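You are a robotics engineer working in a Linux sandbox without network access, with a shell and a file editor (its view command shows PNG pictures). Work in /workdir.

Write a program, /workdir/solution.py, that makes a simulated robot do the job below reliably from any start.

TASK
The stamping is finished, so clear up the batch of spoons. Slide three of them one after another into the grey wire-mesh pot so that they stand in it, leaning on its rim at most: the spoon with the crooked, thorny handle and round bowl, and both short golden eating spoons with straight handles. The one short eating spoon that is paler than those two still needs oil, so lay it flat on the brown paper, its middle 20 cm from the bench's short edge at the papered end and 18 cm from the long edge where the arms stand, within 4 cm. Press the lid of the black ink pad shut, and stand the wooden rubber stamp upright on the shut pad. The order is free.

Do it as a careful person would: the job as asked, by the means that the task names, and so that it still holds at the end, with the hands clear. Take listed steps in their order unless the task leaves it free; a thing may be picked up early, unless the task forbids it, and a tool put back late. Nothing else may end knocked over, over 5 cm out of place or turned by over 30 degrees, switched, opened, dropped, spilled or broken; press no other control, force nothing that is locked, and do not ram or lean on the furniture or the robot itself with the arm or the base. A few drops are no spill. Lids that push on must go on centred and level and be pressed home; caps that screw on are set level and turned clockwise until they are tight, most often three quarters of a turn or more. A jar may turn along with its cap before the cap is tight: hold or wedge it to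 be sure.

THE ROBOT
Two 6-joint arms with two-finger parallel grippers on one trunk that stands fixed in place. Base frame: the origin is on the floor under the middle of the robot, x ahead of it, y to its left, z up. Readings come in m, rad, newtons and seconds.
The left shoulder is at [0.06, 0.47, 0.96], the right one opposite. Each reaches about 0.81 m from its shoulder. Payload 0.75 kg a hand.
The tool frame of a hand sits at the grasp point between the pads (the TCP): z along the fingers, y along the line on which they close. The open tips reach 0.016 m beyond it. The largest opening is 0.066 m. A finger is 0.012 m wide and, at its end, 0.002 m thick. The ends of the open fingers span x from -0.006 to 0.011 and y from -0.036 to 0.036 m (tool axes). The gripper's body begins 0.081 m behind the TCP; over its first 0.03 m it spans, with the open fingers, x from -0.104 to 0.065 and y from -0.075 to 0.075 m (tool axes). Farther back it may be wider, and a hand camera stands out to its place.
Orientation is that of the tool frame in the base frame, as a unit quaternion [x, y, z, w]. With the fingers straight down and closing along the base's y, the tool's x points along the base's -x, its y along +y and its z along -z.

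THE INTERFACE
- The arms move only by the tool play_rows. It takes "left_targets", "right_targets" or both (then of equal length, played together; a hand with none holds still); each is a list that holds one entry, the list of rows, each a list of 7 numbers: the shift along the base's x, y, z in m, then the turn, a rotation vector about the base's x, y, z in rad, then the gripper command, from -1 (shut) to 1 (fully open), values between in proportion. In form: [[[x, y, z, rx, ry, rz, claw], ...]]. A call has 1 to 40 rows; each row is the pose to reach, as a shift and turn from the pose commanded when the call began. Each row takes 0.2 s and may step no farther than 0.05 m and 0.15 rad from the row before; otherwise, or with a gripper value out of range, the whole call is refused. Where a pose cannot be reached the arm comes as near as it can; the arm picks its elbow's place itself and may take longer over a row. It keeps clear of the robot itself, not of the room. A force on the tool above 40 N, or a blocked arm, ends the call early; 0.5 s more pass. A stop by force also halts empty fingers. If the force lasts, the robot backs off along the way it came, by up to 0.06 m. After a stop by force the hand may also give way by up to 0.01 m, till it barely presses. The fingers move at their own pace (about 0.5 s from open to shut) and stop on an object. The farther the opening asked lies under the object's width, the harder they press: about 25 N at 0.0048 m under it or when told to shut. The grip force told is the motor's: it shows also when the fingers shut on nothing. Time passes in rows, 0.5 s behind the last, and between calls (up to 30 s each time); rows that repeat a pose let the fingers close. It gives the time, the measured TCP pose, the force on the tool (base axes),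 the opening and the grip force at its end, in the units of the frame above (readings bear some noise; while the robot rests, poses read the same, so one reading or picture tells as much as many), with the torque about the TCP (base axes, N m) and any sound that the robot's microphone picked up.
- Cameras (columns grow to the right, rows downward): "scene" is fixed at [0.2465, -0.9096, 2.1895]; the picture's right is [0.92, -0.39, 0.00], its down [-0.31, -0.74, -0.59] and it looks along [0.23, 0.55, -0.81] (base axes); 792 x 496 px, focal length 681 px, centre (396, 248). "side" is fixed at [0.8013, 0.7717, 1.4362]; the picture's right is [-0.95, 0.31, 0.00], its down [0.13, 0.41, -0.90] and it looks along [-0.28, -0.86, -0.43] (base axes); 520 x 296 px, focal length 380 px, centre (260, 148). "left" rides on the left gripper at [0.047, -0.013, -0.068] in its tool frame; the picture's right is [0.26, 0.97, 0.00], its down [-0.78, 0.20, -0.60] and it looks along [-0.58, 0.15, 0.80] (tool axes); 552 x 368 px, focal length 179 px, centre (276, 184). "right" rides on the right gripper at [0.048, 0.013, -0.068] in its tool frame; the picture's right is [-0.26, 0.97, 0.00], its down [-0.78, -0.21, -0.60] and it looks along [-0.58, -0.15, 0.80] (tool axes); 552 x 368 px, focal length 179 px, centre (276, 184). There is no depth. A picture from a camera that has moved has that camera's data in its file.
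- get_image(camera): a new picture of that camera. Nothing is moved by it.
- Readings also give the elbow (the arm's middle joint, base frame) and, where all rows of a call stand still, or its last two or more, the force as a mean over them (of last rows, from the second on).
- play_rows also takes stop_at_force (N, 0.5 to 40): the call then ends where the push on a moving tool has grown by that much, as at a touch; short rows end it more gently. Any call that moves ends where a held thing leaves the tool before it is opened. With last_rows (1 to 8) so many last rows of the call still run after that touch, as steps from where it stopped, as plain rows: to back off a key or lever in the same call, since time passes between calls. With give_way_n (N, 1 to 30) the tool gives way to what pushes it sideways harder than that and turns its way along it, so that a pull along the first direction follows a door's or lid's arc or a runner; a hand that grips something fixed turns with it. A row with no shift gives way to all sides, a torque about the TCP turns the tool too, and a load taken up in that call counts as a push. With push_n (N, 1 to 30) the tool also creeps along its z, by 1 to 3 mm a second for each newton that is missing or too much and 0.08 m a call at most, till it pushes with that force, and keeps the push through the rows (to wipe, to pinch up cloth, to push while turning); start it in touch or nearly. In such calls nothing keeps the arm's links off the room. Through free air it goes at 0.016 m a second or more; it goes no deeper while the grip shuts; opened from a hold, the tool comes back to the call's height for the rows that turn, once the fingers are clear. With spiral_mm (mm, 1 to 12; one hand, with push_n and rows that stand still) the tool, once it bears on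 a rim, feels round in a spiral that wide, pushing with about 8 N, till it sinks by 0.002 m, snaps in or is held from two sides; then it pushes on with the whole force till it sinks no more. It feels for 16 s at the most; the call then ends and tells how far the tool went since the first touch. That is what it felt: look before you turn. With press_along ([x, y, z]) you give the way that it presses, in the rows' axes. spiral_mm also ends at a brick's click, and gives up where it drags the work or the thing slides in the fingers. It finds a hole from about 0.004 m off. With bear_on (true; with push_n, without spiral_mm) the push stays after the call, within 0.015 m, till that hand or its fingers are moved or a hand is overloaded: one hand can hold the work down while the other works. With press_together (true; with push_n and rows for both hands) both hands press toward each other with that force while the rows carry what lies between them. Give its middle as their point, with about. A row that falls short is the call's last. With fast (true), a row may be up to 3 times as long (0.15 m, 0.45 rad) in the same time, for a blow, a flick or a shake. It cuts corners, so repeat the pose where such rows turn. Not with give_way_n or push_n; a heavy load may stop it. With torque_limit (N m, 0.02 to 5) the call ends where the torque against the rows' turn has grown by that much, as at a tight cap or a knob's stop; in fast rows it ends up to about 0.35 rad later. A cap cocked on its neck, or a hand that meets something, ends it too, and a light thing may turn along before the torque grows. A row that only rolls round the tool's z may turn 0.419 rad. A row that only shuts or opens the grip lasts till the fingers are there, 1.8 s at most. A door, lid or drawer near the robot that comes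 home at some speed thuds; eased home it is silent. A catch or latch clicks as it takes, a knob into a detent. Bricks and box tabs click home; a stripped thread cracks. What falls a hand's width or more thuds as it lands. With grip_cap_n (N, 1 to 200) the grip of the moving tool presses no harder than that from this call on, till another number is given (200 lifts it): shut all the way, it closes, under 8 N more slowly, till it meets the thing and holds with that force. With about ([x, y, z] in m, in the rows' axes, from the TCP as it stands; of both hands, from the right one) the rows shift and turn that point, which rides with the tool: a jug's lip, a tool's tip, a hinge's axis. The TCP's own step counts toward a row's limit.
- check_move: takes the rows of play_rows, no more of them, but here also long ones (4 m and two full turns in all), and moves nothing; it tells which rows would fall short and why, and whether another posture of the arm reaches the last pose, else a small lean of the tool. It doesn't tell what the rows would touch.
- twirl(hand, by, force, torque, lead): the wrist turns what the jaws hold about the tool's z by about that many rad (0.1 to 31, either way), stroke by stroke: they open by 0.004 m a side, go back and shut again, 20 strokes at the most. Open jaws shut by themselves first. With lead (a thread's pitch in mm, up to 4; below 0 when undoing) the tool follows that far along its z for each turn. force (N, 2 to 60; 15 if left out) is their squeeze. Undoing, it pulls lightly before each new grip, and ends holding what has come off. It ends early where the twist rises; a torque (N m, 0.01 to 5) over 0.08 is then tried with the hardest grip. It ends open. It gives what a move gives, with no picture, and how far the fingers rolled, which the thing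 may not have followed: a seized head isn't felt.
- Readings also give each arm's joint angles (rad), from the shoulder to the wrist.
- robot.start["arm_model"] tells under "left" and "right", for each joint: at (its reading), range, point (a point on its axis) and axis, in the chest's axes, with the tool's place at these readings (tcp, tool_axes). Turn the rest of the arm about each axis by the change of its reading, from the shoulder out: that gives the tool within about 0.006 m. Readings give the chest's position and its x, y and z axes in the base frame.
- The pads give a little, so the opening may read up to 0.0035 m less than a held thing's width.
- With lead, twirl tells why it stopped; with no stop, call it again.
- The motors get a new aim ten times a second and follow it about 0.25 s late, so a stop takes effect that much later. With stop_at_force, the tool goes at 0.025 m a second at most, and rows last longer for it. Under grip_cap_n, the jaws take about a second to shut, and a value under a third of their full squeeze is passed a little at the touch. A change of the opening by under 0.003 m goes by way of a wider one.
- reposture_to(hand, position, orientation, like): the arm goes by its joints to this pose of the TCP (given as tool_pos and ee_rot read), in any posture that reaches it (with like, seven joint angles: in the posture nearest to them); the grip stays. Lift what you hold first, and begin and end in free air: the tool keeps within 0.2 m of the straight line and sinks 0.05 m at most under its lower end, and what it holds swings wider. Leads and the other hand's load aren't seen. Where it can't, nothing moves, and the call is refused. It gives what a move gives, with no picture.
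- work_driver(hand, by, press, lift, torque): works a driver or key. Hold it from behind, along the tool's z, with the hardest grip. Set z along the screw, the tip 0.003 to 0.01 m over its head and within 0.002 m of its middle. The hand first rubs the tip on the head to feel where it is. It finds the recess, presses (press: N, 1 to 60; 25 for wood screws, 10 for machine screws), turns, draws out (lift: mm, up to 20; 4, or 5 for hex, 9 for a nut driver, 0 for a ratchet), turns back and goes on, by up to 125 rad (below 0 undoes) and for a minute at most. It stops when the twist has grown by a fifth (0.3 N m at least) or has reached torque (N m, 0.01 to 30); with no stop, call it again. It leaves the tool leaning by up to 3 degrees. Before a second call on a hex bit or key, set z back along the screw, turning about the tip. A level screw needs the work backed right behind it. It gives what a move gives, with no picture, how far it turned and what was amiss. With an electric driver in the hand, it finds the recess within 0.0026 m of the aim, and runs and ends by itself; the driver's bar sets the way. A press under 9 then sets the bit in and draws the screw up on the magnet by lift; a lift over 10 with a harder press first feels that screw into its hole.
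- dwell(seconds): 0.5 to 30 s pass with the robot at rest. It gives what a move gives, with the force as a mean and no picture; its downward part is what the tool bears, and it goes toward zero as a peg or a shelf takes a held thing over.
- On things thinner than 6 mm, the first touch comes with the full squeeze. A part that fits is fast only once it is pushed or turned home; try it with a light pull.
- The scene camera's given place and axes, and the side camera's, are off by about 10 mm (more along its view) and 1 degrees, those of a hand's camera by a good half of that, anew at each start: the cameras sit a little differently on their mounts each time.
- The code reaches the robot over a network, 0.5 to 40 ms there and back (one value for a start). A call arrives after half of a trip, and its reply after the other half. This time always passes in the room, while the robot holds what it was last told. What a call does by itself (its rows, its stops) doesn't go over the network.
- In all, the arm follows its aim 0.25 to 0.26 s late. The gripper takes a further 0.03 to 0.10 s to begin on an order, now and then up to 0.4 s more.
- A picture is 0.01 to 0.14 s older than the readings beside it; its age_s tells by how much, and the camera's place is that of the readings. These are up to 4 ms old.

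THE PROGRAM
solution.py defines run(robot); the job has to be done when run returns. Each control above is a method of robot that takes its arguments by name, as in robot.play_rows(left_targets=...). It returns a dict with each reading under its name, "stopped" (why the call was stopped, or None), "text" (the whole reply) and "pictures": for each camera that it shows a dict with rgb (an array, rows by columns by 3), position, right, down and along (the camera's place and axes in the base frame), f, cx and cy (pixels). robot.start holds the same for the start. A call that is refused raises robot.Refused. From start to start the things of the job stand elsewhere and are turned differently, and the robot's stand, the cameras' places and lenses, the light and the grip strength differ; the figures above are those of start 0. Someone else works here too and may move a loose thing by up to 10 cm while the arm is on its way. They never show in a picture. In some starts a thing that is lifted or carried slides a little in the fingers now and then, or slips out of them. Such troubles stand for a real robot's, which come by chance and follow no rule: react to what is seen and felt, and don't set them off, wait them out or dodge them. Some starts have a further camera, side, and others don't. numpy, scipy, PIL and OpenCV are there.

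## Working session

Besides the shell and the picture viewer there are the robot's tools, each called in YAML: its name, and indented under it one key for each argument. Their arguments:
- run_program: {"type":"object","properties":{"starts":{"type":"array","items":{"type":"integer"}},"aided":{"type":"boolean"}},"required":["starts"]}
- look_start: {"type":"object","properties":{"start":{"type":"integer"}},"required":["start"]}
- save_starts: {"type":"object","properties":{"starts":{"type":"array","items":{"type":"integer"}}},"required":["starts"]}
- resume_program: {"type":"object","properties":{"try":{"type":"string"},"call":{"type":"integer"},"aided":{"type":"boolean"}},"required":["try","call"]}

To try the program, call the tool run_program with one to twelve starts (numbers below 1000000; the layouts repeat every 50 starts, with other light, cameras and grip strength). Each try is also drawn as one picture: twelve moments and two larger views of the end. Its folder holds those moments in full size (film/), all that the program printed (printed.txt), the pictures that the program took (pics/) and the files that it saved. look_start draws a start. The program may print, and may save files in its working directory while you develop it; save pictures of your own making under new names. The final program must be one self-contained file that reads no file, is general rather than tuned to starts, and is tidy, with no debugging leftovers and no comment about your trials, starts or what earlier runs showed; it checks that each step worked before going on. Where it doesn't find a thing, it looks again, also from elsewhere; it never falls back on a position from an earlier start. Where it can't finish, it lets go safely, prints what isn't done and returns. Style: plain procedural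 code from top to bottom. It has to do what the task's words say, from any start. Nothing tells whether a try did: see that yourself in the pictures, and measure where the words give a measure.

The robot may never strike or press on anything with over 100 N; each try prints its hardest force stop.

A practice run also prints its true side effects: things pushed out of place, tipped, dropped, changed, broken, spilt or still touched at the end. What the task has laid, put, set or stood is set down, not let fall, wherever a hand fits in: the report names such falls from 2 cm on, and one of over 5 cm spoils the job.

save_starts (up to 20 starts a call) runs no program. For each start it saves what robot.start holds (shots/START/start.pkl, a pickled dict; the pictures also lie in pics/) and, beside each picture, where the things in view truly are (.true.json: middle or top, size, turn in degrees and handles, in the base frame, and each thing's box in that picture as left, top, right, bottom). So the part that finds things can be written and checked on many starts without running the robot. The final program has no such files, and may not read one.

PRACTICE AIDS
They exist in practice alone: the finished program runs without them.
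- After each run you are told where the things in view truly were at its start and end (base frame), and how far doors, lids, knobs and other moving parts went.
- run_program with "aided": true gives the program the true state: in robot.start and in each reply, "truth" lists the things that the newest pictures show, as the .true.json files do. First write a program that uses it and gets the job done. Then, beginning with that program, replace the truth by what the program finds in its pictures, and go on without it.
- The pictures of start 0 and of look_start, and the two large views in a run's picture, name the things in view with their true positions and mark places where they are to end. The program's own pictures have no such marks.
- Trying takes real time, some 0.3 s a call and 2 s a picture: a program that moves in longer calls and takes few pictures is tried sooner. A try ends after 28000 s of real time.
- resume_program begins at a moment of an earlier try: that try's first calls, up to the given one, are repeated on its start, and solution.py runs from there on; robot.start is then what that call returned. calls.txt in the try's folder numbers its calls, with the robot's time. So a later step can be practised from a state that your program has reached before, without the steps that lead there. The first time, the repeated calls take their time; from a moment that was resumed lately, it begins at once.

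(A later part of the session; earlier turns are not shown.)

```bash
cd /workdir/dev; cat parts/40_fit.py parts/45_find.py
```

```text
# ---------------------------------------------------------------- fitting shapes to pictures

# A skin is a list of surface points with their normals. Where a normal stands square to the line of
# sight, the point lies on the outline, and the picture must show the thing's contrast across it.

def tube_skin(rows, turns):
    """The skin of a tube along x; rows hold x, the middle's y and z, half the width and half the height."""
    way = ring(1, 0, turns)[:, :2]
    skin = []
    for a, b in zip(rows, rows[1:]):
        normal = np.c_[way @ (a - b)[1:3] + length(a[3:] * way) - length(b[3:] * way), (b[0] - a[0]) * way]
        count = int(length(b - a) / 0.011) + 1
        for share in (np.arange(count) + 0.5) / count:
            row = a + share * (b - a)
            across = row[1:3] + row[3:] ** 2 * way / length(row[3:] * way)[:, None]
            skin.append(np.c_[np.full(turns, row[0]), across, normal / length(normal)[:, None]])
    return np.vstack(skin)


def spoon_skin(kind):
    x, low, high = OUTLINE[kind].T
    under, over = edges_at(PROFILE[kind], x)
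    rows = np.c_[x, (low + high) / 2, (under + over) / 2, (high - low) / 2, (over - under) / 2]
    caps = rows[[0, -1]] * (1, 1, 1, 0.1, 0.1) + np.outer((-1, 1), (0.0005, 0, 0, 0, 0))
    return tube_skin(np.vstack([caps[0], rows, caps[1]]), 8)


def round_skin(profile, turns):
    """The skin of an upright round thing; its profile holds heights and radii in mm."""
    return tube_skin(np.array([(z, 0, 0, r, r) for z, r in profile]) / 1000, turns)[:, [1, 2, 0, 4, 5, 3]]


def box_skin(low, high):
    skin = []
    for axis in range(3):
        count = int((high[axis] - low[axis]) / 0.014) + 1
        for normal in np.roll(ring(1, 0, 12) @ rot_z(np.pi / 12), axis + 1, 1):
            points = np.tile(np.where(normal > 0, high, low), (count, 1))
            points[:, axis] = low[axis] + (np.arange(count) + 0.5) / count * (high[axis] - low[axis])
            skin.append(np.c_[points, np.tile(normal, (count, 1))])
    return np.vstack(skin)


def pad_skin(angle):
    lid = box_skin((-LID_LENGTH, -PAD_HALF[1] - 0.001, 0.002), (0, PAD_HALF[1] + 0.001, SHUT_HEIGHT - HINGE[2]))
    lid = np.c_[HINGE + lid[:, :3] @ rot_y(angle).T, lid[:, 3:] @ rot_y(angle).T]
    return np.vstack([box_skin((*-PAD_HALF, 0.001), (*PAD_HALF, 0.011)), lid])


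SKIN = {
    "eating spoon": spoon_skin("eating spoon"),
    "thorn spoon": spoon_skin("thorn spoon"),
    "pot": round_skin([(0, 36), (0.5, 38), (2, 39.3), (4, 39.5), (94, 39.5), (96, 40), (97.5, 39), (98, 37)], 20),
    "stamp": np.vstack([box_skin((-0.03, -0.0115, 0.003), (0.03, 0.0115, 0.017)), round_skin(
        [(20, 8), (32, 8), (45, 11.5), (57, 15.3), (63, 16), (69, 14.6), (74, 10.8), (77, 6), (78, 1)], 12)]),
}


def skin_of(thing):
    return pad_skin(thing["lid"]) if thing["kind"] == "pad" else SKIN[thing["kind"]]


# Colours are brightness, yellowness and redness, all logarithmic. Per kind: how they mix to its contrast.
COLOURS = np.array([(1 / 3, 1 / 3, 1 / 3), (0.5, 0.5, -1), (1, -1, 0)], np.float32).T
CONTRAST = {"eating spoon": (3, 5, 0), "thorn spoon": (2, 5, 0), "lifted spoon": (0.5, 6, 0), "pot": (-1.5, -6, 0),
            "stamp": (0, 2, 6), "pad": (-1.2, 0, 0)}


def blot_out(view, balls):
    """Mark what these spheres hide in a view as out of sight."""
    depth = ((balls[:, :3] - view["place"]) @ view["axes"])[:, 2]
    pixels = project(view, balls[:, :3])
    hidden = np.zeros(view["rgb"].shape[:2], np.uint8)
    for pixel, radius in zip(pixels[depth > 0.03], (view["f"] * balls[:, 3] / np.maximum(depth, 0.03))[depth > 0.03]):
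        cv2.circle(hidden, (int(pixel[0]), int(pixel[1])), int(radius + 1), 1, -1)
    colours = view["colours"].copy()
    colours[hidden > 0, 3] = 0
    return dict(view, colours=colours)


def with_colours(view):
    """Add the picture's colours to a view and, as a fourth layer, where no arm is in the way."""
    colours = np.log(blur(view["rgb"].astype(np.float32), 0.7) + 12) @ COLOURS
    clear = ~finger_mask(view) if view["camera"] in HANDS else np.ones(colours.shape[:2])
    view = dict(view, colours=np.dstack([colours, clear]).astype(np.float32))
    for hand, (q, gap) in view["arms"].items():
        if hand != view["camera"]:
            upper = np.linspace(ARM[hand]["shoulder"], arm_chain(hand, q)[0], 6)
            view = blot_out(view, np.vstack([arm_spheres(hand, q + ARM[hand]["offset"], gap), spheres(upper, 0.05)]))
    return view


def outline_contrast(thing, places, axes, views, span):
    """Per pose: the summed contrast along the outlines in all views, and the sum of the weights in sight."""
    skin, slender = skin_of(thing), thing["kind"] in OUTLINE
    mix = CONTRAST["lifted spoon" if slender and places[0, 2] > BENCH_Z + 0.03 else thing["kind"]]
    turned = axes.transpose(0, 2, 1).astype(np.float32)
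    points = places[:, None].astype(np.float32) + skin[:, :3].astype(np.float32) @ turned
    normals = skin[:, 3:].astype(np.float32) @ turned
    total, seen = np.zeros((2, len(places)))
    for view in views:
        rays = points - view["place"].astype(np.float32)
        distance = length(rays)
        facing = np.einsum("ijk,ijk->ij", rays, normals) / distance
        pose, point = np.nonzero(abs(facing) < 0.45)
        grain = distance[pose, point] / view["f"]
        step = np.maximum(span, 1.2 * grain)[:, None] * normals[pose, point]
        inner, outer = (sample(view["colours"], project(view, points[pose, point] + s)) for s in (-step, step))
        weight = (np.minimum(inner[:, 3], outer[:, 3]) > 0.99) * (1 - (facing[pose, point] / 0.45) ** 2)
        weight /= 1 + (grain / 0.002) ** 2
        if slender:
            weight *= 1 - ((rays[pose, point] * turned[pose, 0]).sum(1) / distance[pose, point]) ** 2
        total += np.bincount(pose, weight * np.tanh((inner - outer)[:, :3] @ mix), len(places))
        seen += np.bincount(pose, weight, len(places))
    return total, seen


def score_of(thing, views, span=0.0025):
    """The mean contrast along the thing's outlines."""
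    total, seen = outline_contrast(thing, thing["place"][None], thing["axes"][None], views, span)
    return total[0] / (seen[0] + 0.02 * len(skin_of(thing)))


def fit_skin(thing, poses, low, high, views, tries, span=0.0025):
    """The thing in that pose, out of poses(x) for x within a box, that fits best, with its score."""
    def worths(x):
        return np.concatenate([outline_contrast(thing, *poses(x[k:k + 500]), views, span)[0] for k in range(0, len(x), 500)])

    places, axes = poses(evolve(worths, low, high, tries, 2 * len(low) ** 2)[1][None])
    fit = dict(thing, place=places[0], axes=axes[0])
    return dict(fit, score=score_of(fit, views, span))


def turns(vectors):
    return Rotation.from_rotvec(vectors).as_matrix()


def fit_standing(thing, views, shift, turn, span=0.0025):
    """The thing shifted and turned on its support so that it fits the views best, with that fit's score."""
    def poses(x):
        return thing["place"] + x * (1, 1, 0), turns(x * UP) @ thing["axes"]

    box = np.array([shift, shift, turn])
    return fit_skin(thing, poses, -box, box, views, 200, span)


def fit_propped(spoon, views):
    """A lying spoon that may rest on something with one end."""
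    def poses(x):
        return spoon["place"] + x[:, :3], turns(x[:, 3:] @ spoon["axes"].T) @ spoon["axes"]

    box = np.array([0.006, 0.006, 0.012, 0.3, 0.15, 0.06])
    return fit_skin(spoon, poses, box * (-1, -1, -0.2, -1, -1, -1), box, views, 300)


def fit_lid(pad, views):
    angles = np.arange(0, np.pi, 0.035)
    totals = [outline_contrast(dict(pad, lid=angle), pad["place"][None], pad["axes"][None], views, 0.0025)[0][0]
              for angle in angles]
    fit = dict(pad, lid=angles[np.argmax(totals)])
    return dict(fit, score=score_of(fit, views))


# How far a thing may shift and turn in tool axes: as the fingers seat it, and if it slides in them.
SEATING = {"spoon": np.array([(0.006, 0.004, 0.005, 0.4, 0.16, 0.19), (0.03, 0.004, 0.013, 0.45, 0.8, 0.35)]),
           "stamp": np.array([(0.003, 0.003, 0.004, 0.04, 0.06, 0.12), (0.008, 0.004, 0.016, 0.15, 0.8, 0.4)])}


def fit_in_hand(hand, views, slid):
    """The held thing where it fits the views best."""
    place, axes = tool_pose(hand)
    thing = in_hand(ARM[hand]["held"], place, axes)
    pivot = place + axes @ PINCH

    def poses(x):
        turn = turns(x[:, 3:] @ axes.T)
        return pivot + x[:, :3] @ axes.T + turn @ (thing["place"] - pivot), turn @ thing["axes"]

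    box = SEATING[thing["kind"].split()[-1]][int(slid)]
    return fit_skin(thing, poses, -box, box, views, 3000 if slid else 600)


def fit_in_pot(spoon, views):
    """The spoon where it fits the views best with its handle's end in the pot and its stem within the rim."""
    for other in WORLD.values():
        if in_pot(other) and other["name"] != spoon["name"]:
            views = [blot_out(view, spheres_of(other)) for view in views]
    end = OUTLINE[spoon["kind"]][0]
    end = np.array([end[0], end[1:].mean(), SPOON_MIDDLE[spoon["kind"]]])

    def poses(x):
        foot, top = (v * 0.036 / np.maximum(length(v), 1)[:, None] for v in (x[:, :2], x[:, 2:4]))
        over = top - foot
        angles = np.c_[np.arctan2(over[:, 1], over[:, 0]), -np.arctan2(POT_HEIGHT - x[:, 4], length(over))]
        axes = Rotation.from_euler("ZYX", np.c_[angles, x[:, 5] - angles[:, 0]]).as_matrix()
        return WORLD["pot"]["place"] + np.c_[foot, x[:, 4]] - axes @ end, axes

    low, high = [-1, -1, -1, -1, POT_FLOOR, -np.pi], [1, 1, 1, 1, 0.03, np.pi]
    return fit_skin(spoon, poses, low, high, views, 6000, 0.003)


# ---------------------------------------------------------------- finding the things

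def mosaic(views):
    """The bench's colours from above, with each picture's brightness and tint evened out."""
    points = plane(GRID, 0.007)
    layers = np.array([sample(view["colours"], project(view, points)) for view in views])
    grains = np.array([length(points - view["place"]) ** 2 / (view["place"][2] - BENCH_Z) / view["f"] for view in views])
    weights = (layers[..., 3] > 0.99) / (1 + (grains / 0.0025) ** 4)
    merged = STATE.get("mosaic", np.zeros(GRID.shape[:2] + (3,)))
    for _ in range(2):
        for layer, weight in zip(layers, weights):
            sharp = weight > 0.05 * weight.max()
            bright = sharp & (layer[..., 0] >= np.median(layer[sharp, 0])) & (merged[..., 0] > -0.3)
            layer[..., :3] -= np.median((layer[..., :3] - merged)[bright], 0)
        merged = (layers[..., :3] * weights[..., None]).sum(0) / (weights.sum(0)[..., None] + 1e-9)
    return merged.astype(np.float32)


def find_corner(colours):
    """Where the bench's near long edge meets its short edge at the right; the paper overhangs that edge."""
    wood = blur(np.clip(colours[..., 0], -0.5, -0.1) + 2 * np.clip(colours[..., 1], -0.15, -0.03), 1)

    def edge(band):
        """The first column from which on a band of the mosaic stays wooden."""
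        return np.flatnonzero(np.r_[True, np.percentile(band, 70, 0) < -0.4]).max()

    middle = np.searchsorted(GRID[0, :, 1], 0)
    row = edge(wood[:200, middle - 100:middle + 100].T)
    column = edge(wood[row + 4:row + 120, :middle])
    column = edge(wood[row + 4:row + 20, :column + 15])
    return GRID[edge(wood[:row + 10, column + 25:column + 175].T), column] - CELL / 2


def in_work_area(points, beyond):
    offsets = points[..., :2] - STATE["corner"]
    return ((offsets > -0.01) & (offsets < WORK_AREA + beyond)).all(-1)


def find_bottle(views):
    """Where the tall oil bottle stands, by its black foot between its grey body and the bench."""
    places = plane(GRID[::2, ::2])[in_work_area(GRID[::2, ::2], 0.06)]
    outward = ring(1, 0, 24)
    votes = np.zeros(len(places))
    for view in views:
        rays = view["place"] - places
        facing = np.maximum(rays @ outward.T / length(rays)[:, None] - 0.25, 0)
        bench, foot, body = (sample(view["colours"], project(view, places[:, None] + radius * outward + height * UP))
                             for radius, height in np.array([(0.01, 0), (0.001, 0.011), (-0.001, 0.036)]) + (BOTTLE_RADIUS, 0))
        clear = bench[..., 3] * foot[..., 3] * body[..., 3] > 0.99
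        votes += (facing * clear * np.clip((np.minimum(bench, body) - foot)[..., 0] - 0.4, -0.1, 0.5)).sum(1)
    return places[votes.argmax()]


def footprint(kind, axes, half=60):
    """A mask of what the thing covers of the bench, on the grid."""
    if kind in OUTLINE:
        outline = np.vstack([OUTLINE[kind][:, [0, 1]], OUTLINE[kind][::-1, [0, 2]]])
    elif kind == "pot":
        outline = ring(POT_RADIUS, 0, 24)[:, :2]
    else:
        outline = np.array([(1, 1), (1, -1), (-1, -1), (-1, 1)]) * (PAD_HALF if kind == "pad" else (0.03, 0.012))
    cells = outline @ axes[:2, :2].T / CELL + half
    return cv2.fillPoly(np.zeros((2 * half + 1,) * 2, np.uint8), [np.int32(16 * cells[:, ::-1])], 1, shift=4)


def candidates(kind, evidence, count, roll):
    """The things of a kind whose footprints best match the evidence; after a trouble, also farther out."""
    yaws = np.arange(0, {"pot": 0.01, "pad": np.pi, "stamp": np.pi}.get(kind, 2 * np.pi), 0.08)
    fits = []
    for yaw in yaws:
        inside = footprint(kind, rot_z(yaw) @ rot_x(roll)).astype(np.float32)
        rim = inside - blur(inside, 2.5)
        fits.append(cv2.filter2D(np.clip(evidence, -2.5, 2.5), -1, rim / abs(rim).sum()))
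    fits = np.array(fits) * in_work_area(GRID, 0.12 * (STATE["troubles"] > 0))
    found = []
    for _ in range(count):
        k, i, j = np.unravel_index(fits.argmax(), fits.shape)
        found.append({"kind": kind, "place": on_bench(GRID[i, j], 0.019 * (roll > 0)), "axes": rot_z(yaws[k]) @ rot_x(roll)})
        fits[abs(wrap(yaws - yaws[k])) < 0.6, max(i - 11, 0):i + 12, max(j - 11, 0):j + 12] = 0
    return found


KINDS = {"pad": "pad", "pot": "pot", "stamp": "stamp", "thorn spoon": "thorn spoon", "golden spoon": "eating spoon",
         "other golden spoon": "eating spoon", "pale spoon": "eating spoon"}
LEAST_SCORE = {"pad": 0.2, "pot": 0.2, "stamp": 0.44, "thorn spoon": 0.42, "eating spoon": 0.42}
LEAST_NEAR = {"pad": 0.2, "pot": 0.17, "stamp": 0.28, "thorn spoon": 0.45, "eating spoon": 0.45}     # in a close view
LEAST_LIFTED = 0.3


def on_pad(place):
    return "pad" in WORLD and (abs((place - WORLD["pad"]["place"]) @ WORLD["pad"]["axes"])[:2] < PAD_HALF).all()


def ways_to_lie(guess, views):
    """A candidate in each of the ways in which its kind may rest, roughly fitted."""
    def tipped(turn, shift):
        return dict(guess, place=carried(guess, shift), axes=guess["axes"] @ turn)

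    if guess["kind"] == "pad":
        ways = [dict(guess, lid=0.0)] + [dict(tipped(rot_z(a), (0, 0, 0)), lid=1.75) for a in (0, np.pi)]
        return [fit_lid(fit_standing(way, views, 0.03, 0.3, 0.004), views) for way in ways]
    if guess["kind"] == "stamp":
        ways = [tipped(np.eye(3), (0, 0, SHUT_HEIGHT * on_pad(guess["place"])))]
        fallen = [tipped(rot_z(a) @ turn, rot_z(a) @ (0, 0.03, height)) for a in np.arange(4) * np.pi / 2
                  for turn, height in ((rot_x(1.5), 0.012), (rot_x(1.87) @ rot_z(np.pi / 2), 0.034))]
        return ways + [fit_standing(way, views, 0.03, 0.8, 0.004) for way in fallen if STATE["troubles"]]
    return [guess]


def search(kind, colours, views):
    """Fits for the things of a kind that lie or stand in the work area. One seen before must differ from the backdrop."""
    evidence, before = (image @ np.array(CONTRAST[kind], np.float32) for image in (colours, STATE["mosaic"]))
    guesses = candidates(kind, evidence, {"eating spoon": 12, "pad": 3, "stamp": 3}.get(kind, 6), 0)
    if "backdrop" not in STATE:
        return [fit_standing(way, views, 0.012, 0.12) for guess in guesses for way in ways_to_lie(guess, views)]
    change = np.clip(np.minimum(evidence - before, evidence - blur(evidence, 12)), 0, 0.7)
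    for roll in (0, np.pi) if kind == "thorn spoon" else (0,):
        guesses += candidates(kind, change, 14 if kind in OUTLINE else 2, roll)
    fits = [fit_standing(way, views, 0.012, 0.12) for guess in guesses for way in ways_to_lie(guess, views)]
    fits = [fit for fit in fits if score_of(fit, STATE["backdrop"]) < 0.6 * fit["score"] and fit["score"] > 0.18]
    return [fit_propped(fit, views) if kind in OUTLINE and fit["score"] < 0.55 else fit for fit in fits]


def distinct(fits, taken):
    """The fits that are good enough and share no place with a clearer one or with the things taken."""
    found = []
    for fit in sorted(fits, key=lambda fit: -fit["score"]):
        own = spheres_of(fit)[:, :3]
        own = own[own[:, 2] < own[:, 2].min() + 0.012]
        shared = [(cdist(own, spheres_of(other)[:, :3]).min(1) < 0.012).mean() for other in found + taken]
        if fit["score"] > LEAST_SCORE[fit["kind"]] and max(shared, default=0) < 0.4:
            found.append(fit)
    return found


def yellowness(spoon, colours):
    points = carried(spoon, SPHERES[spoon["kind"]])
    return np.median(sample(colours, (points[:, 1::-1] - GRID[0, 0, ::-1]) / CELL + 0.5)[:, 1])


def may_be(name, fit, colours):
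    """Whether a fit has the colour of the thing of that name."""
    if KINDS[name] != "eating spoon":
        return True
    return "golden from" in STATE and ("golden" in name) == (yellowness(fit, colours) > STATE["golden from"])


def note(name, fit):
    WORLD.setdefault(name, {}).update(fit, name=name, seen=True)


def seen(*names):
    return all(name in WORLD and WORLD[name]["seen"] for name in names)


def find_kind(kind, colours, views):
    """Find the things of a kind where they were, else anywhere on the bench, else in the pot."""
    names = [name for name in KINDS if KINDS[name] == kind and name not in held_names()]
    potted = [name for name in names if seen(name) and in_pot(WORLD[name])]
    fits = []
    for thing in [WORLD[name] for name in names if name in WORLD]:
        fit = fit_in_pot(thing, views) if in_pot(thing) else fit_standing(thing, views, 0.02, 0.2)
        fit = fit_lid(fit, views) if kind == "pad" else fit
        if thing["seen"] and fit["score"] > 1.15 * (LEAST_LIFTED if in_pot(thing) else LEAST_SCORE[kind]):
            note(thing["name"], fit)
            names.remove(thing["name"])
        else:
            fits += [] if in_pot(thing) else [dict(fit, score=fit["score"] + 0.05)]
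            thing["seen"] = False
    if not names:
        return

    checked = list(KINDS)[:list(KINDS).index(names[0])] + [name for name in KINDS if KINDS[name] == kind] + ["bottle"]
    taken = [WORLD[name] for name in checked if seen(name) and name not in held_names()]
    found = distinct(fits + search(kind, colours, views), taken)
    if kind == "eating spoon" and "golden from" not in STATE and len(found) >= 3:
        STATE["golden from"] = np.mean(sorted(yellowness(fit, colours) for fit in found[:3])[:2])
    for name in sorted(names, key=lambda name: name in potted):
        fitting = [k for k, fit in enumerate(found) if may_be(name, fit, colours)]
        if fitting and (name not in potted or found[fitting[0]]["score"] > 0.55):
            note(name, found.pop(fitting[0]))
        elif kind in OUTLINE and name in WORLD and name != "pale spoon" and seen("pot"):
            fit = fit_in_pot(WORLD[name], views)
            if fit["score"] > LEAST_LIFTED or name in potted:
                note(name, fit if fit["score"] > LEAST_LIFTED else {})


def find_things(views):
    """Find all things anew. Those not found count as unseen, but are still steered clear of."""
    colours = mosaic(views)
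    if "mosaic" not in STATE:
        STATE["mosaic"], STATE["corner"] = colours, find_corner(colours)
        note("clutter", {"kind": "clutter", "place": on_bench(STATE["corner"]), "axes": np.eye(3)})
        note("bottle", {"kind": "bottle", "place": find_bottle(views), "axes": np.eye(3)})
    for kind in dict.fromkeys(KINDS.values()):
        find_kind(kind, colours, views)
        if kind == "pad" and seen("pad") and WORLD["pad"]["lid"] > 0.5:
            lid = carried(WORLD["pad"], lid_spheres(WORLD["pad"]["lid"]))
            views = [blot_out(view, lid + (0, 0, 0, 0.003)) for view in views]
    if "backdrop" not in STATE and seen(*KINDS):
        STATE["backdrop"] = [blot_out(view, thing_spheres("bottle", "clutter") + (0, 0, 0, 0.015)) for view in views]
    elif "backdrop" not in STATE and STATE["troubles"] < 2:
        raise Trouble("not all things have been found")


def confirm(thing, fit, least, views):
    """Take a fit over if it is clear; else keep its pictures for the next search."""
    if fit["score"] < least:
        STATE["doubts"] += views
        thing["seen"] = False
        raise Trouble("the %s is not seen where it should be" % thing["name"])
    note(thing["name"], fit)


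def stays_put(thing, views):
    fit = fit_standing(thing, views, 0.025, 0.3)
    return fit["score"] > LEAST_NEAR[thing["kind"]] and length(fit["place"] - thing["place"]) < 0.018


def refind(thing, views):
    """Fit a standing thing anew near where it was; what stands in the pot goes with it."""
    before = thing["place"]
    confirm(thing, fit_standing(thing, views, 0.025, 0.3), LEAST_NEAR[thing["kind"]], views)
    for spoon in WORLD.values():
        if thing["kind"] == "pot" and in_pot(spoon):
            spoon["place"] = spoon["place"] + thing["place"] - before


def refind_held(hand, views):
    """See how the held thing now sits in the fingers."""
    steady, slid = fit_in_hand(hand, views, False), fit_in_hand(hand, views, True)
    fit = slid if slid["score"] > steady["score"] + 0.07 else steady
    if fit["score"] < LEAST_LIFTED:
        raise Trouble("the %s is not seen in the %s hand" % (fit["name"], hand))
    ARM[hand]["held"].update(hold_of(fit, *tool_pose(hand)), thing=WORLD[fit["name"]])


def refind_in_pot(spoon, views):
    """Check that the spoon stands in the pot, and see how the others in there have shifted."""
    confirm(spoon, fit_in_pot(spoon, views), LEAST_LIFTED, views)
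    for other in WORLD.values():
        if in_pot(other) and other is not spoon:
            fit = fit_in_pot(other, views)
            if fit["score"] > LEAST_LIFTED:
                other.update(fit)
```

```bash
cd /workdir/dev; cat parts/20_camera.py parts/25_shapes.py
```

```text
# ---------------------------------------------------------------- cameras

CELL = 0.002                    # the grid on which pictures of the bench top are compared
GRID = np.stack(np.meshgrid(np.arange(0.16, 0.96, CELL), np.arange(-0.56, 0.68, CELL), indexing="ij"), -1)


def make_view(camera, picture):
    """A picture with its camera's data and the arms' readings."""
    axes = np.array([picture["right"], picture["down"], picture["along"]], float).T
    view = {"camera": camera, "rgb": np.ascontiguousarray(picture["rgb"][..., :3]), "f": picture["f"],
            "centre": np.array([picture["cx"], picture["cy"]]), "place": np.array(picture["position"], float),
            "axes": Rotation.from_matrix(axes).as_matrix(),
            "arms": {hand: (read_joints(hand), finger_gap(hand)) for hand in HANDS}}
    if camera in HANDS:
        view["joints"], view["gap"] = view["arms"][camera]
    return view


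def place_view(view, correction):
    """The view with its camera where the joint offsets, or the fixed camera's shift and turn, put it."""
    if view["camera"] in HANDS:
        place, axes = forward(view["camera"], view["joints"] + correction)
        mount_place, mount_axes = ARM[view["camera"]]["mount"]
        return dict(view, place=place + axes @ mount_place, axes=axes @ mount_axes)
    return dict(view, **shifted(STATE["scene given"], correction))


def shifted(camera, change):
    return {"place": camera["place"] + change[:3], "axes": rot_vec(change[3:]) @ camera["axes"]}


def project(view, points):
    """Pixel coordinates of points; those behind the camera land far outside the picture."""
    local = (points - view["place"]) @ view["axes"]
    depth = local[..., 2:]
    return np.where(depth > 0.005, view["centre"] + view["f"] * local[..., :2] / np.maximum(depth, 0.005), -9e3)


def back_project(view, pixels, z=BENCH_Z):
    rays = np.c_[(pixels - view["centre"]) / view["f"], np.ones(len(pixels))] @ view["axes"].T
    return view["place"] + rays * ((z - view["place"][2]) / rays[:, 2:])


def sample(image, pixels):
    """Interpolated values of an image at pixel coordinates of any shape; zero outside it."""
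    flat = (pixels.reshape(-1, 2) - 0.5).astype(np.float32)
    block = np.zeros(((len(flat) // 1024 + 1) * 1024, 2), np.float32)
    block[:len(flat)] = flat
    values = cv2.remap(image, block.reshape(-1, 1024, 2), None, cv2.INTER_LINEAR)
    return values.reshape(len(block), -1)[:len(flat)].reshape(pixels.shape[:-1] + image.shape[2:])


def blur(image, sigma):
    return cv2.GaussianBlur(image, (0, 0), sigma)


def grow(mask, size):
    return cv2.dilate(mask.astype(np.uint8), np.ones((size, size), np.uint8)) > 0


def plane(cells, height=0.0):
    return np.dstack([cells, np.full(cells.shape[:2], BENCH_Z + height)])


# ---------------------------------------------------------------- calibration

def finger_edges(gap):
    """The fingers' outer, end and inner edges that a hand's camera sees, as pairs of tool points."""
    edges = []
    for side in (-1, 1):
        y = side * gap / 2
        near, far = (0.0085, y, 0.0162), (-0.0012, y, 0.0162)
        three = [((0.0085, y + side * 0.0022, 0.0162), (0.0148, y + side * 0.0147, -0.0138)),
                 (far, near), ((-0.0187, y + side * 0.0047, -0.0338), far)]
        edges += [edge[::side] for edge in three]
    return np.array(edges)


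def edge_normals(ends):
    along = ends[..., 1, :] - ends[..., 0, :]
    return np.stack([along[..., 1], -along[..., 0]], -1) / length(along)[..., None]


def calibrate_mount(hand, views):
    """Find where the camera sits on the hand from the outline of the open fingers."""
    place, axes = forward(hand, views[0]["joints"])
    given = dict(views[0], place=axes.T @ (views[0]["place"] - place), axes=axes.T @ views[0]["axes"])
    grey = np.max([view["rgb"].mean(2) for view in views], 0).astype(np.float32)
    edges = finger_edges(views[0]["gap"])
    which = np.repeat(np.arange(6), [14, 3, 14] * 2)
    share = np.concatenate([np.linspace(0.15, 0.85, n) for n in [14, 3, 14] * 2])[:, None]
    points = edges[which, 0] * (1 - share) + edges[which, 1] * share

    outward = edge_normals(project(given, edges))[which]
    shifts = np.array(list(itertools.product(np.arange(-0.018, 0.019, 0.0015), repeat=3)))
    pixels = project(given, points - shifts[:, None])
    soft = np.clip(blur(grey, 1.5), 40, 100)
    contrast = (sample(soft, pixels + 3 * outward) - sample(soft, pixels - 3 * outward)).mean(1)
    change = np.r_[shifts[contrast.argmax()], 0, 0, 0]

    for reach in (6, 3):
        camera = dict(given, **shifted(given, change))
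        outward = edge_normals(project(camera, edges))[which][:, None]
        across = project(camera, points)[:, None] + np.arange(-reach, reach, 0.25)[:, None] * outward
        step = sample(grey, across + 0.75 * outward) - sample(grey, across - 0.75 * outward)
        found = across[np.arange(len(points)), step.argmax(1)]

        def misses(x):
            ends = project(dict(given, **shifted(given, x)), edges)
            return ((found - ends[which, 0]) * edge_normals(ends)[which]).sum(1, keepdims=True)

        change = robust_fit(misses, change, 0, np.repeat([0.01, 0.007], 3), (4, 2, 1, 1, 0.6, 0.6))
    if np.median(abs(misses(change))) > 1:
        raise Trouble("the fingers of the %s hand were not found in its pictures" % hand)
    mount = shifted(given, change)
    ARM[hand]["mount"] = mount["place"], mount["axes"]


def finger_mask(view):
    """Where in a hand's picture its own fingers are."""
    mount_place, mount_axes = ARM[view["camera"]]["mount"]
    ends = project(dict(view, place=mount_place, axes=mount_axes), finger_edges(view["gap"]))
    wedges = np.zeros(view["rgb"].shape[:2], np.uint8)
    for side, three in zip((-1, 1), (ends[:3], ends[3:])):
        outer, _, inner = three[:, ::side]
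        corners = [outer[0] + 12 * (outer[1] - outer[0]), outer[0], inner[1], inner[1] + 12 * (inner[0] - inner[1])]
        cv2.fillPoly(wedges, [np.int32(corners)], 1)
    below = np.arange(len(wedges))[:, None] > ends[..., 1].min() + 25
    soft = blur(view["rgb"].astype(np.float32), 1)
    black = (view["rgb"].max(2) < 90) & (soft[..., 0] < 1.3 * soft[..., 2] + 6)
    return grow(wedges, 7) | grow(black & below & grow(wedges, 91), 5)


def bench_texture(view):
    """The fine pattern of the bench top on the grid, and how far each cell can be trusted."""
    points = plane(GRID)
    pixels = project(view, points)
    height = view["place"][2] - BENCH_Z
    grey = np.log(view["rgb"].astype(np.float32).mean(2) + 8)
    grey = blur(grey, np.clip(0.4 * CELL * view["f"] / height, 0.3, 1.5))
    usable = ~grow(view["rgb"].max(2) < 65, 5)
    if view["camera"] in HANDS:
        usable &= ~finger_mask(view)
    distance = length(points - view["place"])
    seen = ((sample(usable.astype(np.float32), pixels) > 0.99) & (distance < 2.6 * height)).astype(np.float32)
    flat = sample(grey, pixels) * seen
    fine, coarse = (blur(flat, s) / (blur(seen, s) + 1e-4) for s in (0.8, 4))
    footprint = distance ** 2 / height / view["f"]
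    return np.tanh((fine - coarse) / 0.04) * seen, seen / (1 + (footprint / 0.003) ** 2).astype(np.float32)


def match_patches(texture, reference, reach, half, stride):
    """Pairs of places on the grid at which two textures show the same patch of bench."""
    (pattern, trust), (other, other_trust) = texture, reference
    size = 2 * half + 1
    shared = cv2.blur(((trust > 0) & grow(other_trust > 0, reach)).astype(np.float32), (size, size)) > 0.9
    padded = np.pad(other, reach + half)
    here, there = [], []
    for i, j in np.argwhere(shared[half:-half:stride, half:-half:stride]) * stride + half:
        patch = pattern[i - half:i + half + 1, j - half:j + half + 1]
        fit = cv2.matchTemplate(padded[i:i + size + 2 * reach, j:j + size + 2 * reach], patch, cv2.TM_CCOEFF_NORMED)
        a, b = np.unravel_index(fit.argmax(), fit.shape)
        if fit[a, b] > 0.45 and 0 < min(a, b) and max(a, b) < 2 * reach:
            lines = fit[a - 1:a + 2, b], fit[a, b - 1:b + 2]
            part = [(v[0] - v[2]) / min(2 * (v[0] - 2 * v[1] + v[2]), -1e-6) for v in lines]
            here.append(GRID[i, j])
            there.append(GRID[i, j] + (np.array([a, b]) + part - reach) * CELL)
    lift = np.full((len(here), 1), BENCH_Z)
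    return np.c_[np.reshape(here, (-1, 2)), lift], np.c_[np.reshape(there, (-1, 2)), lift]


def consistent(here, there):
    """Those pairs of places that agree on one mapping of the bench's plane."""
    if len(here) >= 12:
        agree = cv2.findHomography(here[:, :2], there[:, :2], cv2.RANSAC, 0.003, maxIters=5000)[1]
        if agree is not None and agree.sum() >= 12:
            return here[agree.ravel() > 0], there[agree.ravel() > 0]
    return here[:0], there[:0]


OFFSET_SPREAD = np.array([0.01, 0.012, 0.02, 0.025, 0.035, 0.04])    # how far off the joints' readings may be
PLAY = np.array([0.002, 0.002, 0.003, 0.005, 0.005, 0.005])             # and how much that varies between poses


def calibrate_arms(scene, hand_views):
    """Find the joint offsets of both arms and the fixed camera's true pose, and map the bench top."""
    STATE["scene given"] = {"place": scene["place"], "axes": scene["axes"]}
    views = [scene] + hand_views
    spread = np.r_[OFFSET_SPREAD, OFFSET_SPREAD, [0.012] * 3, [0.015] * 3, np.tile(PLAY, len(hand_views))]
    fix = np.zeros(len(spread))

    def placed(x):
        x = x.reshape(-1, 6)
        return [place_view(scene, x[2])] + [place_view(view, x[HANDS.index(view["camera"])] + play)
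                                            for view, play in zip(hand_views, x[3:])]

    def misses(x):
        now = placed(x)
        return np.vstack([back_project(now[i], a) - back_project(now[j], b) for i, a, j, b in links])[:, :2]

    for reach, half, stride, scales in ((40, 14, 14, (0.05, 0.02, 0.01, 0.005, 0.003)),
                                        (6, 12, 12, (0.005, 0.003, 0.002)), (3, 10, 10, (0.002, 0.0015, 0.001))):
        now = placed(fix)
        textures = [bench_texture(view) for view in now]
        links = []
        for j, i in itertools.combinations(range(len(views)), 2):
            here, there = consistent(*match_patches(textures[i], textures[j], reach, half, stride))
            few = slice(None, None, len(here) // 60 + 1)
            if len(here):
                links.append((i, project(now[i], here[few]), j, project(now[j], there[few])))
        for hand in HANDS:
            if sum(len(a) for i, a, _, _ in links if views[i]["camera"] == hand) < 50:
                raise Trouble("the %s hand could not be calibrated on the bench top" % hand)
        fix = robust_fit(misses, fix, 0, spread, scales)
    for hand, offset in zip(HANDS, fix.reshape(-1, 6)):
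        ARM[hand]["offset"] = ARM[hand]["usual offset"] = offset
    STATE["scene fix"] = fix[12:18]
    views = placed(fix)
    patterns, trusts = np.array([bench_texture(view) for view in views]).transpose(1, 0, 2, 3)
    STATE["map"] = (patterns * trusts).sum(0) / (trusts.sum(0) + 0.2), trusts.sum(0)
    return views


def register(view):
    """Line a hand's picture up with the bench map, which also trims that arm's offsets where it now is."""
    arm = ARM[view["camera"]]
    view = place_view(view, arm["offset"])
    here, there = consistent(*match_patches(bench_texture(view), STATE["map"], 4, 9, 6))
    if len(here) >= 25:
        pixels = project(view, here)
        arm["offset"] = robust_fit(lambda x: (back_project(place_view(view, x), pixels) - there)[:, :2],
                                   arm["offset"], arm["usual offset"], PLAY, (0.003, 0.002, 0.0015))
    return place_view(view, arm["offset"])


# ---------------------------------------------------------------- shapes

# A thing is a dict with its kind, place and axes. The origin is on its underside, and x points to a spoon's
# bowl, to the ink pad's hinge and along the stamp's block. Spoon outlines are rows of x, lower y, upper y in mm.
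OUTLINE = {
    "eating spoon": np.array([
        (-86, -3, 3), (-83, -7, 7), (-77, -8.5, 8.5), (-60, -8.2, 8.2), (-40, -7, 7), (0, -5, 5), (18, -4.5, 4.5),
        (24, -7, 7), (31, -12, 12), (40, -17, 17), (50, -19.7, 19.7), (60, -20, 20), (70, -18, 18),
        (78, -13.5, 13.5), (83, -8, 8), (86, -2, 2)]) / 1000,
    "thorn spoon": np.array([
        (-104, 3, 8), (-95, -2, 9), (-80, -4, 6), (-66, -5, 3), (-49, -5, 2), (-41, -5, 7), (-33, -4, 7),
        (-26, -4, 2), (-17, -2, 3), (-7, 2, 10), (2, 5, 15), (8, 5, 13), (14, 4, 9), (23, 1, 7), (31, -5, 7),
        (39, -4, 6), (46, -10, 10), (56, -20, 20), (66, -25, 25), (77, -27, 27), (88, -25, 25), (97, -18, 18),
        (102, -10, 10), (104, -3, 3)]) / 1000,
}
PROFILE = {     # rows of x, lower z, upper z
    "eating spoon": np.array([(-86, 1, 8), (20, 1, 9), (50, 2, 13), (70, 4, 13), (86, 9, 12)]) / 1000,
    "thorn spoon": np.array([(-104, 1, 12), (35, 1, 13), (65, 2, 18), (90, 5, 18), (104, 13, 17)]) / 1000,
}
SPOON_MIDDLE = {"eating spoon": 0.006, "thorn spoon": 0.008}      # height of the spoon's long axis
POT_RADIUS, POT_HEIGHT, POT_FLOOR = 0.039, 0.097, 0.004
PAD_HALF = np.array([0.034, 0.053])
PAD_HEIGHT, SHUT_HEIGHT = 0.014, 0.017
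HINGE = np.array([0.037, 0.0, 0.009])
LID_LENGTH = 0.072
STAMP_BALL, BALL_RADIUS = 0.062, 0.016
BOTTLE_RADIUS = 0.046
WORK_AREA = np.array([0.37, 0.8])       # from the bench's corner; what stands beyond is given a wide berth


def carried(thing, points):
    """Points, or spheres with their radius last, from a thing's own frame into the base frame."""
    points = np.array(points, float)
    points[..., :3] = thing["place"] + points[..., :3] @ thing["axes"].T
    return points


def ring(radius, z, count):
    angle = np.arange(count) * 2 * np.pi / count
    return np.c_[radius * np.cos(angle), radius * np.sin(angle), np.full(count, z)]


def spheres(points, radius):
    return np.c_[np.reshape(points, (-1, 3)), np.full(np.size(points) // 3, radius)]


def edges_at(table, x):
    return np.interp(x, table[:, 0], table[:, 1]), np.interp(x, table[:, 0], table[:, 2])


def spoon_spheres(kind):
    balls = []
    for x in np.arange(OUTLINE[kind][0, 0] + 0.005, OUTLINE[kind][-1, 0], 0.01):
        low, high = edges_at(OUTLINE[kind], x)
        spare = max((high - low) / 2 - 0.007, 0)
        for y in np.linspace(-spare, spare, int(spare / 0.007 + 1.75)) if spare > 0.002 else [0]:
            balls.append((x, (low + high) / 2 + y, SPOON_MIDDLE[kind], 0.007))
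    return np.array(balls)


def lid_point(angle, along, across=0.0, above=0.0):
    """A point of the lid in the pad's frame: along from the hinge, above its middle plane on the outer side."""
    return HINGE + rot_y(angle) @ np.array([-along, across, above + 0.003])


def lid_spheres(angle):
    return spheres([lid_point(angle, a, b) for a in (0.012, 0.028, 0.044, 0.056, 0.067)
                    for b in np.linspace(-0.05, 0.05, 11)], 0.005)


SPHERES = {
    "eating spoon": spoon_spheres("eating spoon"),
    "thorn spoon": spoon_spheres("thorn spoon"),
    "pot": np.vstack([spheres(ring(POT_RADIUS, POT_HEIGHT - 0.001, 40), 0.002)]
                     + [spheres(ring(POT_RADIUS, z, 20), 0.002) for z in np.arange(0.01, 0.09, 0.015)]),
    "pad": spheres(list(itertools.product((-0.027, -0.009, 0.009, 0.027), np.linspace(-0.046, 0.046, 7), [0.008])), 0.009),
    "stamp": np.array([(0, 0, STAMP_BALL, BALL_RADIUS), (0, 0, 0.035, 0.012), (-0.02, 0, 0.01, 0.015),
                       (0, 0, 0.01, 0.015), (0.02, 0, 0.01, 0.015)]),
    "bottle": np.vstack([spheres([(0, 0, z) for z in np.arange(0.02, 0.13, 0.025)], BOTTLE_RADIUS + 0.003),
                         spheres([(0, 0, 0.16), (0, 0, 0.193)], 0.027),
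                         spheres([(x, 0, 0.19) for x in np.arange(0.03, 0.12, 0.02)], 0.02)]),
    "clutter": np.vstack([spheres([(x, WORK_AREA[1] + 0.18, 0.1) for x in np.arange(0.05, 0.6, 0.08)], 0.12),
                          spheres([(WORK_AREA[0] + 0.04, y, 0.035) for y in np.arange(0.42, 0.9, 0.04)], 0.045)]),
}


def spheres_of(thing):
    own = SPHERES[thing["kind"]]
    return carried(thing, np.vstack([own, lid_spheres(thing["lid"])]) if thing["kind"] == "pad" else own)


def held_names():
    return [ARM[hand]["held"]["thing"]["name"] for hand in HANDS if ARM[hand]["held"]]


def thing_spheres(*left_out):
    """The spheres of all that stands on the bench, but for the things of these names."""
    standing = [spheres_of(thing) for name, thing in WORLD.items() if name not in (*left_out, *held_names())]
    return np.vstack(standing + [np.zeros((0, 4))])


def in_pot(thing):
    return thing["kind"] in OUTLINE and thing["axes"][2, 0] > 0.6


# The gripper in its tool frame, in mm. A finger's y counts from the face of its pad.
FINGER = np.array([(3.5, 2, 11, 5), (3, 3.5, 3, 6.5), (-2, 6, -8, 7), (8, 6, -8, 7), (-6, 9, -20, 8.5), (9, 9, -20, 8.5),
                   (-10, 11, -35, 10.5), (11, 11, -35, 10.5), (-14, 12, -52, 13), (14, 12, -52, 13)]) / 1000
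BODY = np.array([(0, -58, -84, 23), (0, -32, -84, 25), (0, 0, -92, 34), (0, 32, -84, 25), (0, 58, -84, 23),
                 (46, -10, -82, 18), (46, 10, -82, 18), (-20, 0, -115, 33), (-68, 0, -113, 30), (-95, 0, -113, 30),
                 (0, 0, -150, 38), (0, 0, -190, 40), (0, 0, -225, 38)]) / 1000


def gripper_spheres(place, axes, gap):
    finger = FINGER + (0, gap / 2, 0, 0)
    return carried({"place": place, "axes": axes}, np.vstack([finger, finger * (1, -1, 1, 1), BODY]))


def arm_spheres(hand, q, gap):
    """The fingers, then the gripper's body and the forearm."""
    elbow, wrist, place, axes = arm_chain(hand, q)
    return np.vstack([gripper_spheres(place, axes, gap), spheres(np.linspace(wrist, elbow, 7)[1:], 0.045)])


def in_hand(held, place, axes):
    """The held thing as it lies when the tool has this pose."""
    return dict(held["thing"], place=place + axes @ held["place"], axes=axes @ held["axes"])


def hold_of(thing, place, axes):
    return {"thing": thing, "place": axes.T @ (thing["place"] - place), "axes": axes.T @ thing["axes"]}


def tool_for(held, place, axes):
    """The tool pose that gives the held thing this pose."""
    tool = axes @ held["axes"].T
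    return place - tool @ held["place"], tool


def near(these, those, reach):
    """Those of the first spheres that come within reach of the box round the second."""
    low, high = (those[:, :3] - those[:, 3:]).min(0), (those[:, :3] + those[:, 3:]).max(0)
    return these[np.maximum(low - these[:, :3], these[:, :3] - high).max(1) < these[:, 3] + reach]


def room_between(these, those, most=0.05):
    those = near(those, these, most)
    these = near(these, those, most) if len(those) else those
    return min(most, (cdist(these[:, :3], those[:, :3]) - these[:, 3:] - those[:, 3]).min(initial=most))


def height_of(balls):
    return (balls[:, 2] - balls[:, 3]).min() - BENCH_Z


def loaded_spheres(hand, q, gap):
    held = ARM[hand]["held"]
    return np.vstack([arm_spheres(hand, q, gap)] + ([spheres_of(in_hand(held, *forward(hand, q)))] if held else []))


def travel_room(hand, q, gap, obstacles):
    """How far the arm and its load are from the things and from the low clutter on the bench."""
    balls = loaded_spheres(hand, q, gap)
    return min(room_between(balls, obstacles), 0.4 * (height_of(balls) - 0.015))
```

```bash
cd /workdir/dev; cat devlog.py drop.py build.sh data.py; ls -d /workdir/*/ | head -50; ls /workdir/runs 2>/dev/null | tail -30
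```

```text
# ---- dev: logging
import pickle, copy, traceback, time
LOG, MOVES = [], []
_print = print
def print(*a):
    with open("out.txt", "a") as f: _print("t=%.0f" % STATE["readings"]["time_s"], *a, file=f)
    if str(a[0]).startswith(("Not done", "While")): _print(*a)


def take(camera):
    r = STATE["robot"].get_image(camera=camera)
    v = make_view(camera, r["pictures"][camera])
    LOG.append({"view": v, "truth": r.get("truth"), "time": STATE["readings"]["time_s"], "offset": ARM[camera]["offset"].copy() if camera in HANDS else None,
                "joints": {h: read_joints(h) for h in HANDS}, "gaps": {h: finger_gap(h) for h in HANDS},
                "offsets": {h: ARM[h]["offset"].copy() for h in HANDS}, "world": copy.deepcopy(WORLD), "held": {h: copy.deepcopy(ARM[h]["held"]) for h in HANDS},
                "stack": [f.name for f in traceback.extract_stack()][-6:-1]})
    return v


TRUE = {"thorn spoon": "round thorn spoon", "pale spoon": "sanded eating spoon", "golden spoon": "finished eating spoon", "other golden spoon": "finished eating spoon", "pot": "brush pot", "pad": "ink pad", "stamp": "rubber stamp"}
CEN = {'eating spoon': .006, 'thorn spoon': .009, 'stamp': .039, 'pot': .049, 'pad': .007}
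def cmp(f, n):
    mid = carried(f, (0, 0, CEN[f['kind']]))
    c = [t for l in LOG[-n:] for t in l['truth'] or [] if t['name'] == TRUE[f['name']] and 'centre' in t]
    head = '%s %.2f' % (f['name'][:4], f['score'])
    if not c: return head + '?'
    t = min(c, key=lambda t: length(t['centre'] - mid))
    return head + '[%.0f %.0f %.0f' % tuple((mid - t['centre']) * 1000) + (' t%.0f/%d]' % (np.degrees(np.arccos(np.clip(f['axes'][2, 2], -1, 1))), t['tilt']) if t['tilt'] or f['axes'][2, 2] < .999 else ']')


_find_things, _confirm, _refind_held, _plans, _search, _fit_in_pot, _let_go, _choose, _run = find_things, confirm, refind_held, plans, distinct, fit_in_pot, let_go, choose, run
def find_things(views):
    try: _find_things(views)
    finally: print("FOUND", "bottle", np.round(1000 * (WORLD["bottle"]["place"][:2] - STATE["corner"] - (.16, .76))), *[cmp(t, 10) + ("" if t["seen"] else "UNSEEN") for k, t in WORLD.items() if k in TRUE], "lid", WORLD.get("pad", {}).get("lid"))
def distinct(fits, taken):
    r = _search(fits, taken)
    if "backdrop" in STATE or r and len(r) > (3 if r[0]["kind"] == "eating spoon" else 1): print("  many", [(f["kind"][:4], round(float(f["score"]), 2), f["place"][:2].round(2).tolist()) for f in r[:4]])
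    return r
def confirm(thing, fit, least, views):
    print("  fit", cmp(fit, len(views)))
    _confirm(thing, fit, least, views)
def refind_held(hand, views):
    before = ARM[hand]["held"].copy()
    _refind_held(hand, views)
    f = in_hand(ARM[hand]["held"], *tool_pose(hand))
    print("  held", cmp(dict(f, score=HELD[-1]), 3), np.round(HELD[-2:], 2), "moved %.0f mm %.0f deg gap %.0f" % (1000 * length(before["place"] - ARM[hand]["held"]["place"]), np.degrees(length(turn_between(before["axes"], ARM[hand]["held"]["axes"]))), 1000 * finger_gap(hand)))
HELD = []
_fit_in_hand = fit_in_hand
def fit_in_hand(*a):
    f = _fit_in_hand(*a); HELD.append(f["score"]); return f
def plans(begun):
    for p in _plans(begun):
        print("PLAN", p["name"], p["hand"], "aside" if p.get("aside") else "", "room %.0f" % (1000 * p["room"]), np.round(p["choice"], 2))
        yield p
def fit_in_pot(spoon, views):
    f = _fit_in_pot(spoon, views); print("    inpot", cmp(f, len(views))); return f
_follow, _stays_put = follow, stays_put
def follow(hand, path, touching=False):
    _follow(hand, path, touching)
    if path:
        miss = tool_pose(hand)[0] - forward(hand, path[-1])[0]
        MOVES.append((STATE["readings"]["time_s"], hand, miss, ARM[hand]["sag"], [f.name for f in traceback.extract_stack()][-4:-1], finger_gap(hand), STATE["readings"].get("truth")))
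        if length(miss) > 0.02: print("  miss", np.round(1000 * miss), MOVES[-1][4])
_check_place = check_place
def check_place(thing, views, tolerance=0.022):
    before = spheres_of(thing)
    try: _check_place(thing, views, tolerance)
    finally:
        if thing["kind"] == "pad" or length(spheres_of(thing) - before).max() > 0.012: print("    moved %.0f mm" % (1000 * length(spheres_of(thing) - before).max()), thing.get("lid"))
def stays_put(thing, views):
    print("  fit", cmp(fit_standing(thing, views, 0.025, 0.3), len(views)), "stays")
    return _stays_put(thing, views)
MOST_TROUBLES, MOST_IN_A_ROW = 8, 3
def run(robot):
    try: _run(robot)
    finally: pickle.dump((LOG, ARM, {k: v for k, v in STATE.items() if k not in ("robot", "readings", "doubts", "backdrop")}), open("log.pkl", "wb")); pickle.dump(MOVES, open("moves.pkl", "wb"))


# ---- dev: drop things on purpose; ONLY limits the job
import os
RND = np.random.default_rng(int.from_bytes(os.urandom(4), "little"))
DROPPED = {}
for k in list(GOALS):
    if k not in ONLY: GOALS.pop(k)
_follow2 = follow
def follow(hand, path, touching=False):
    held = ARM[hand]["held"]
    if held and traceback.extract_stack()[-2].name == "travel" and traceback.extract_stack()[-3].name != "move_to" and DROPPED.get(held["thing"]["name"], 0) < DROPS:
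        DROPPED[held["thing"]["name"]] = DROPPED.get(held["thing"]["name"], 0) + 1
        k = RND.integers(2, len(path) - 3)
        _follow2(hand, path[:k])
        print("DROP", held["thing"]["name"], k, len(path), np.round(tool_pose(hand)[0], 2))
        if TIP_OVER:
            place, axes = tool_pose(hand)
            for a in RND.uniform(-np.pi, np.pi, 50):
                q = inverse(hand, place, rot_vec(TIP_OVER * heading(a)) @ axes, 0.0)
                if q is not None and abs(q - joints(hand)).max() < 1.2 and travel_room(hand, q, OPEN_GAP, thing_spheres()) > 0.005: break
            _follow2(hand, steps_between(hand, joints(hand), q, 0.04, 0.12))
            ARM[hand]["grip"] = 0.9
            _follow2(hand, [q] * 3)
            ARM[hand]["grip"] = -1.0
            _follow2(hand, [q] * 3)
            raise Trouble("dropped")
        ARM[hand]["grip"] = 0.6
        _follow2(hand, path[k:k + 3])
        ARM[hand]["grip"] = -1.0
        _follow2(hand, path[k + 3:] * 1)
        return
    _follow2(hand, path, touching)
#!/bin/bash
cd /workdir/dev; cat parts/[0-9]*.py > ../solution.py; cat ../solution.py aid.py > sol.py
for f in "$@"; do cat $f >> ../solution.py; done
from show import *
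import sol as S, glob
def use(run):
    LOG,ARM,STATE=logof(run); S.ARM.update(ARM); S.STATE.pop('mosaic',0); S.STATE.update(STATE); return LOG
def placed(l,reg=True):
    v=l['view']; c=v['camera']; v['arms']={h:(l['joints'][h],l['gaps'][h]) for h in S.HANDS}
    for h in S.HANDS: S.ARM[h]['offset']=l['offsets'][h] if abs(l['offsets'][h]).max()>0 else S.ARM[h]['usual offset']
    if c=='scene': return S.with_colours(S.place_view(v,S.STATE['scene fix']))
    S.ARM[c]['offset']=l['offset'] if abs(l['offset']).max()>0 else S.ARM[c]['usual offset']
    return S.with_colours(S.register(v) if reg else S.place_view(v,S.ARM[c]['offset']))
def runs(pat): return sorted(os.path.basename(os.path.dirname(f)) for f in glob.glob(f'/workdir/runs/{pat}/log.pkl'))
def survey(run):
    f=f'/tmp/sv_{run}.pkl'; LOG=use(run)
    n=[l['view']['camera'] for l in LOG].index('scene')+1
    if not os.path.exists(f): pickle.dump([placed(l) for l in LOG[:n]],open(f,'wb'))
    T={}
    for l in LOG[:n]:
        for t in l['truth']: T[t['name'],tuple(t.get('centre',t.get('top')))]=t
    return pickle.load(open(f,'rb')),list(T.values())
/workdir/dev/
/workdir/pics/
/workdir/runs/
/workdir/shots/
/workdir/start0/
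015_start40
015_start46
015_start48
015_start7
016_start7
017_start7
018_start7
019_start40
020_start28
021_start28
022_start40
023_start14
023_start15
023_start46
023_start48
024_start16
024_start17
024_start19
025_start19
025_start20
025_start21
025_start22
026_start70
026_start73
026_start74
026_start79
027_start25
027_start26
027_start27
027_start31
```

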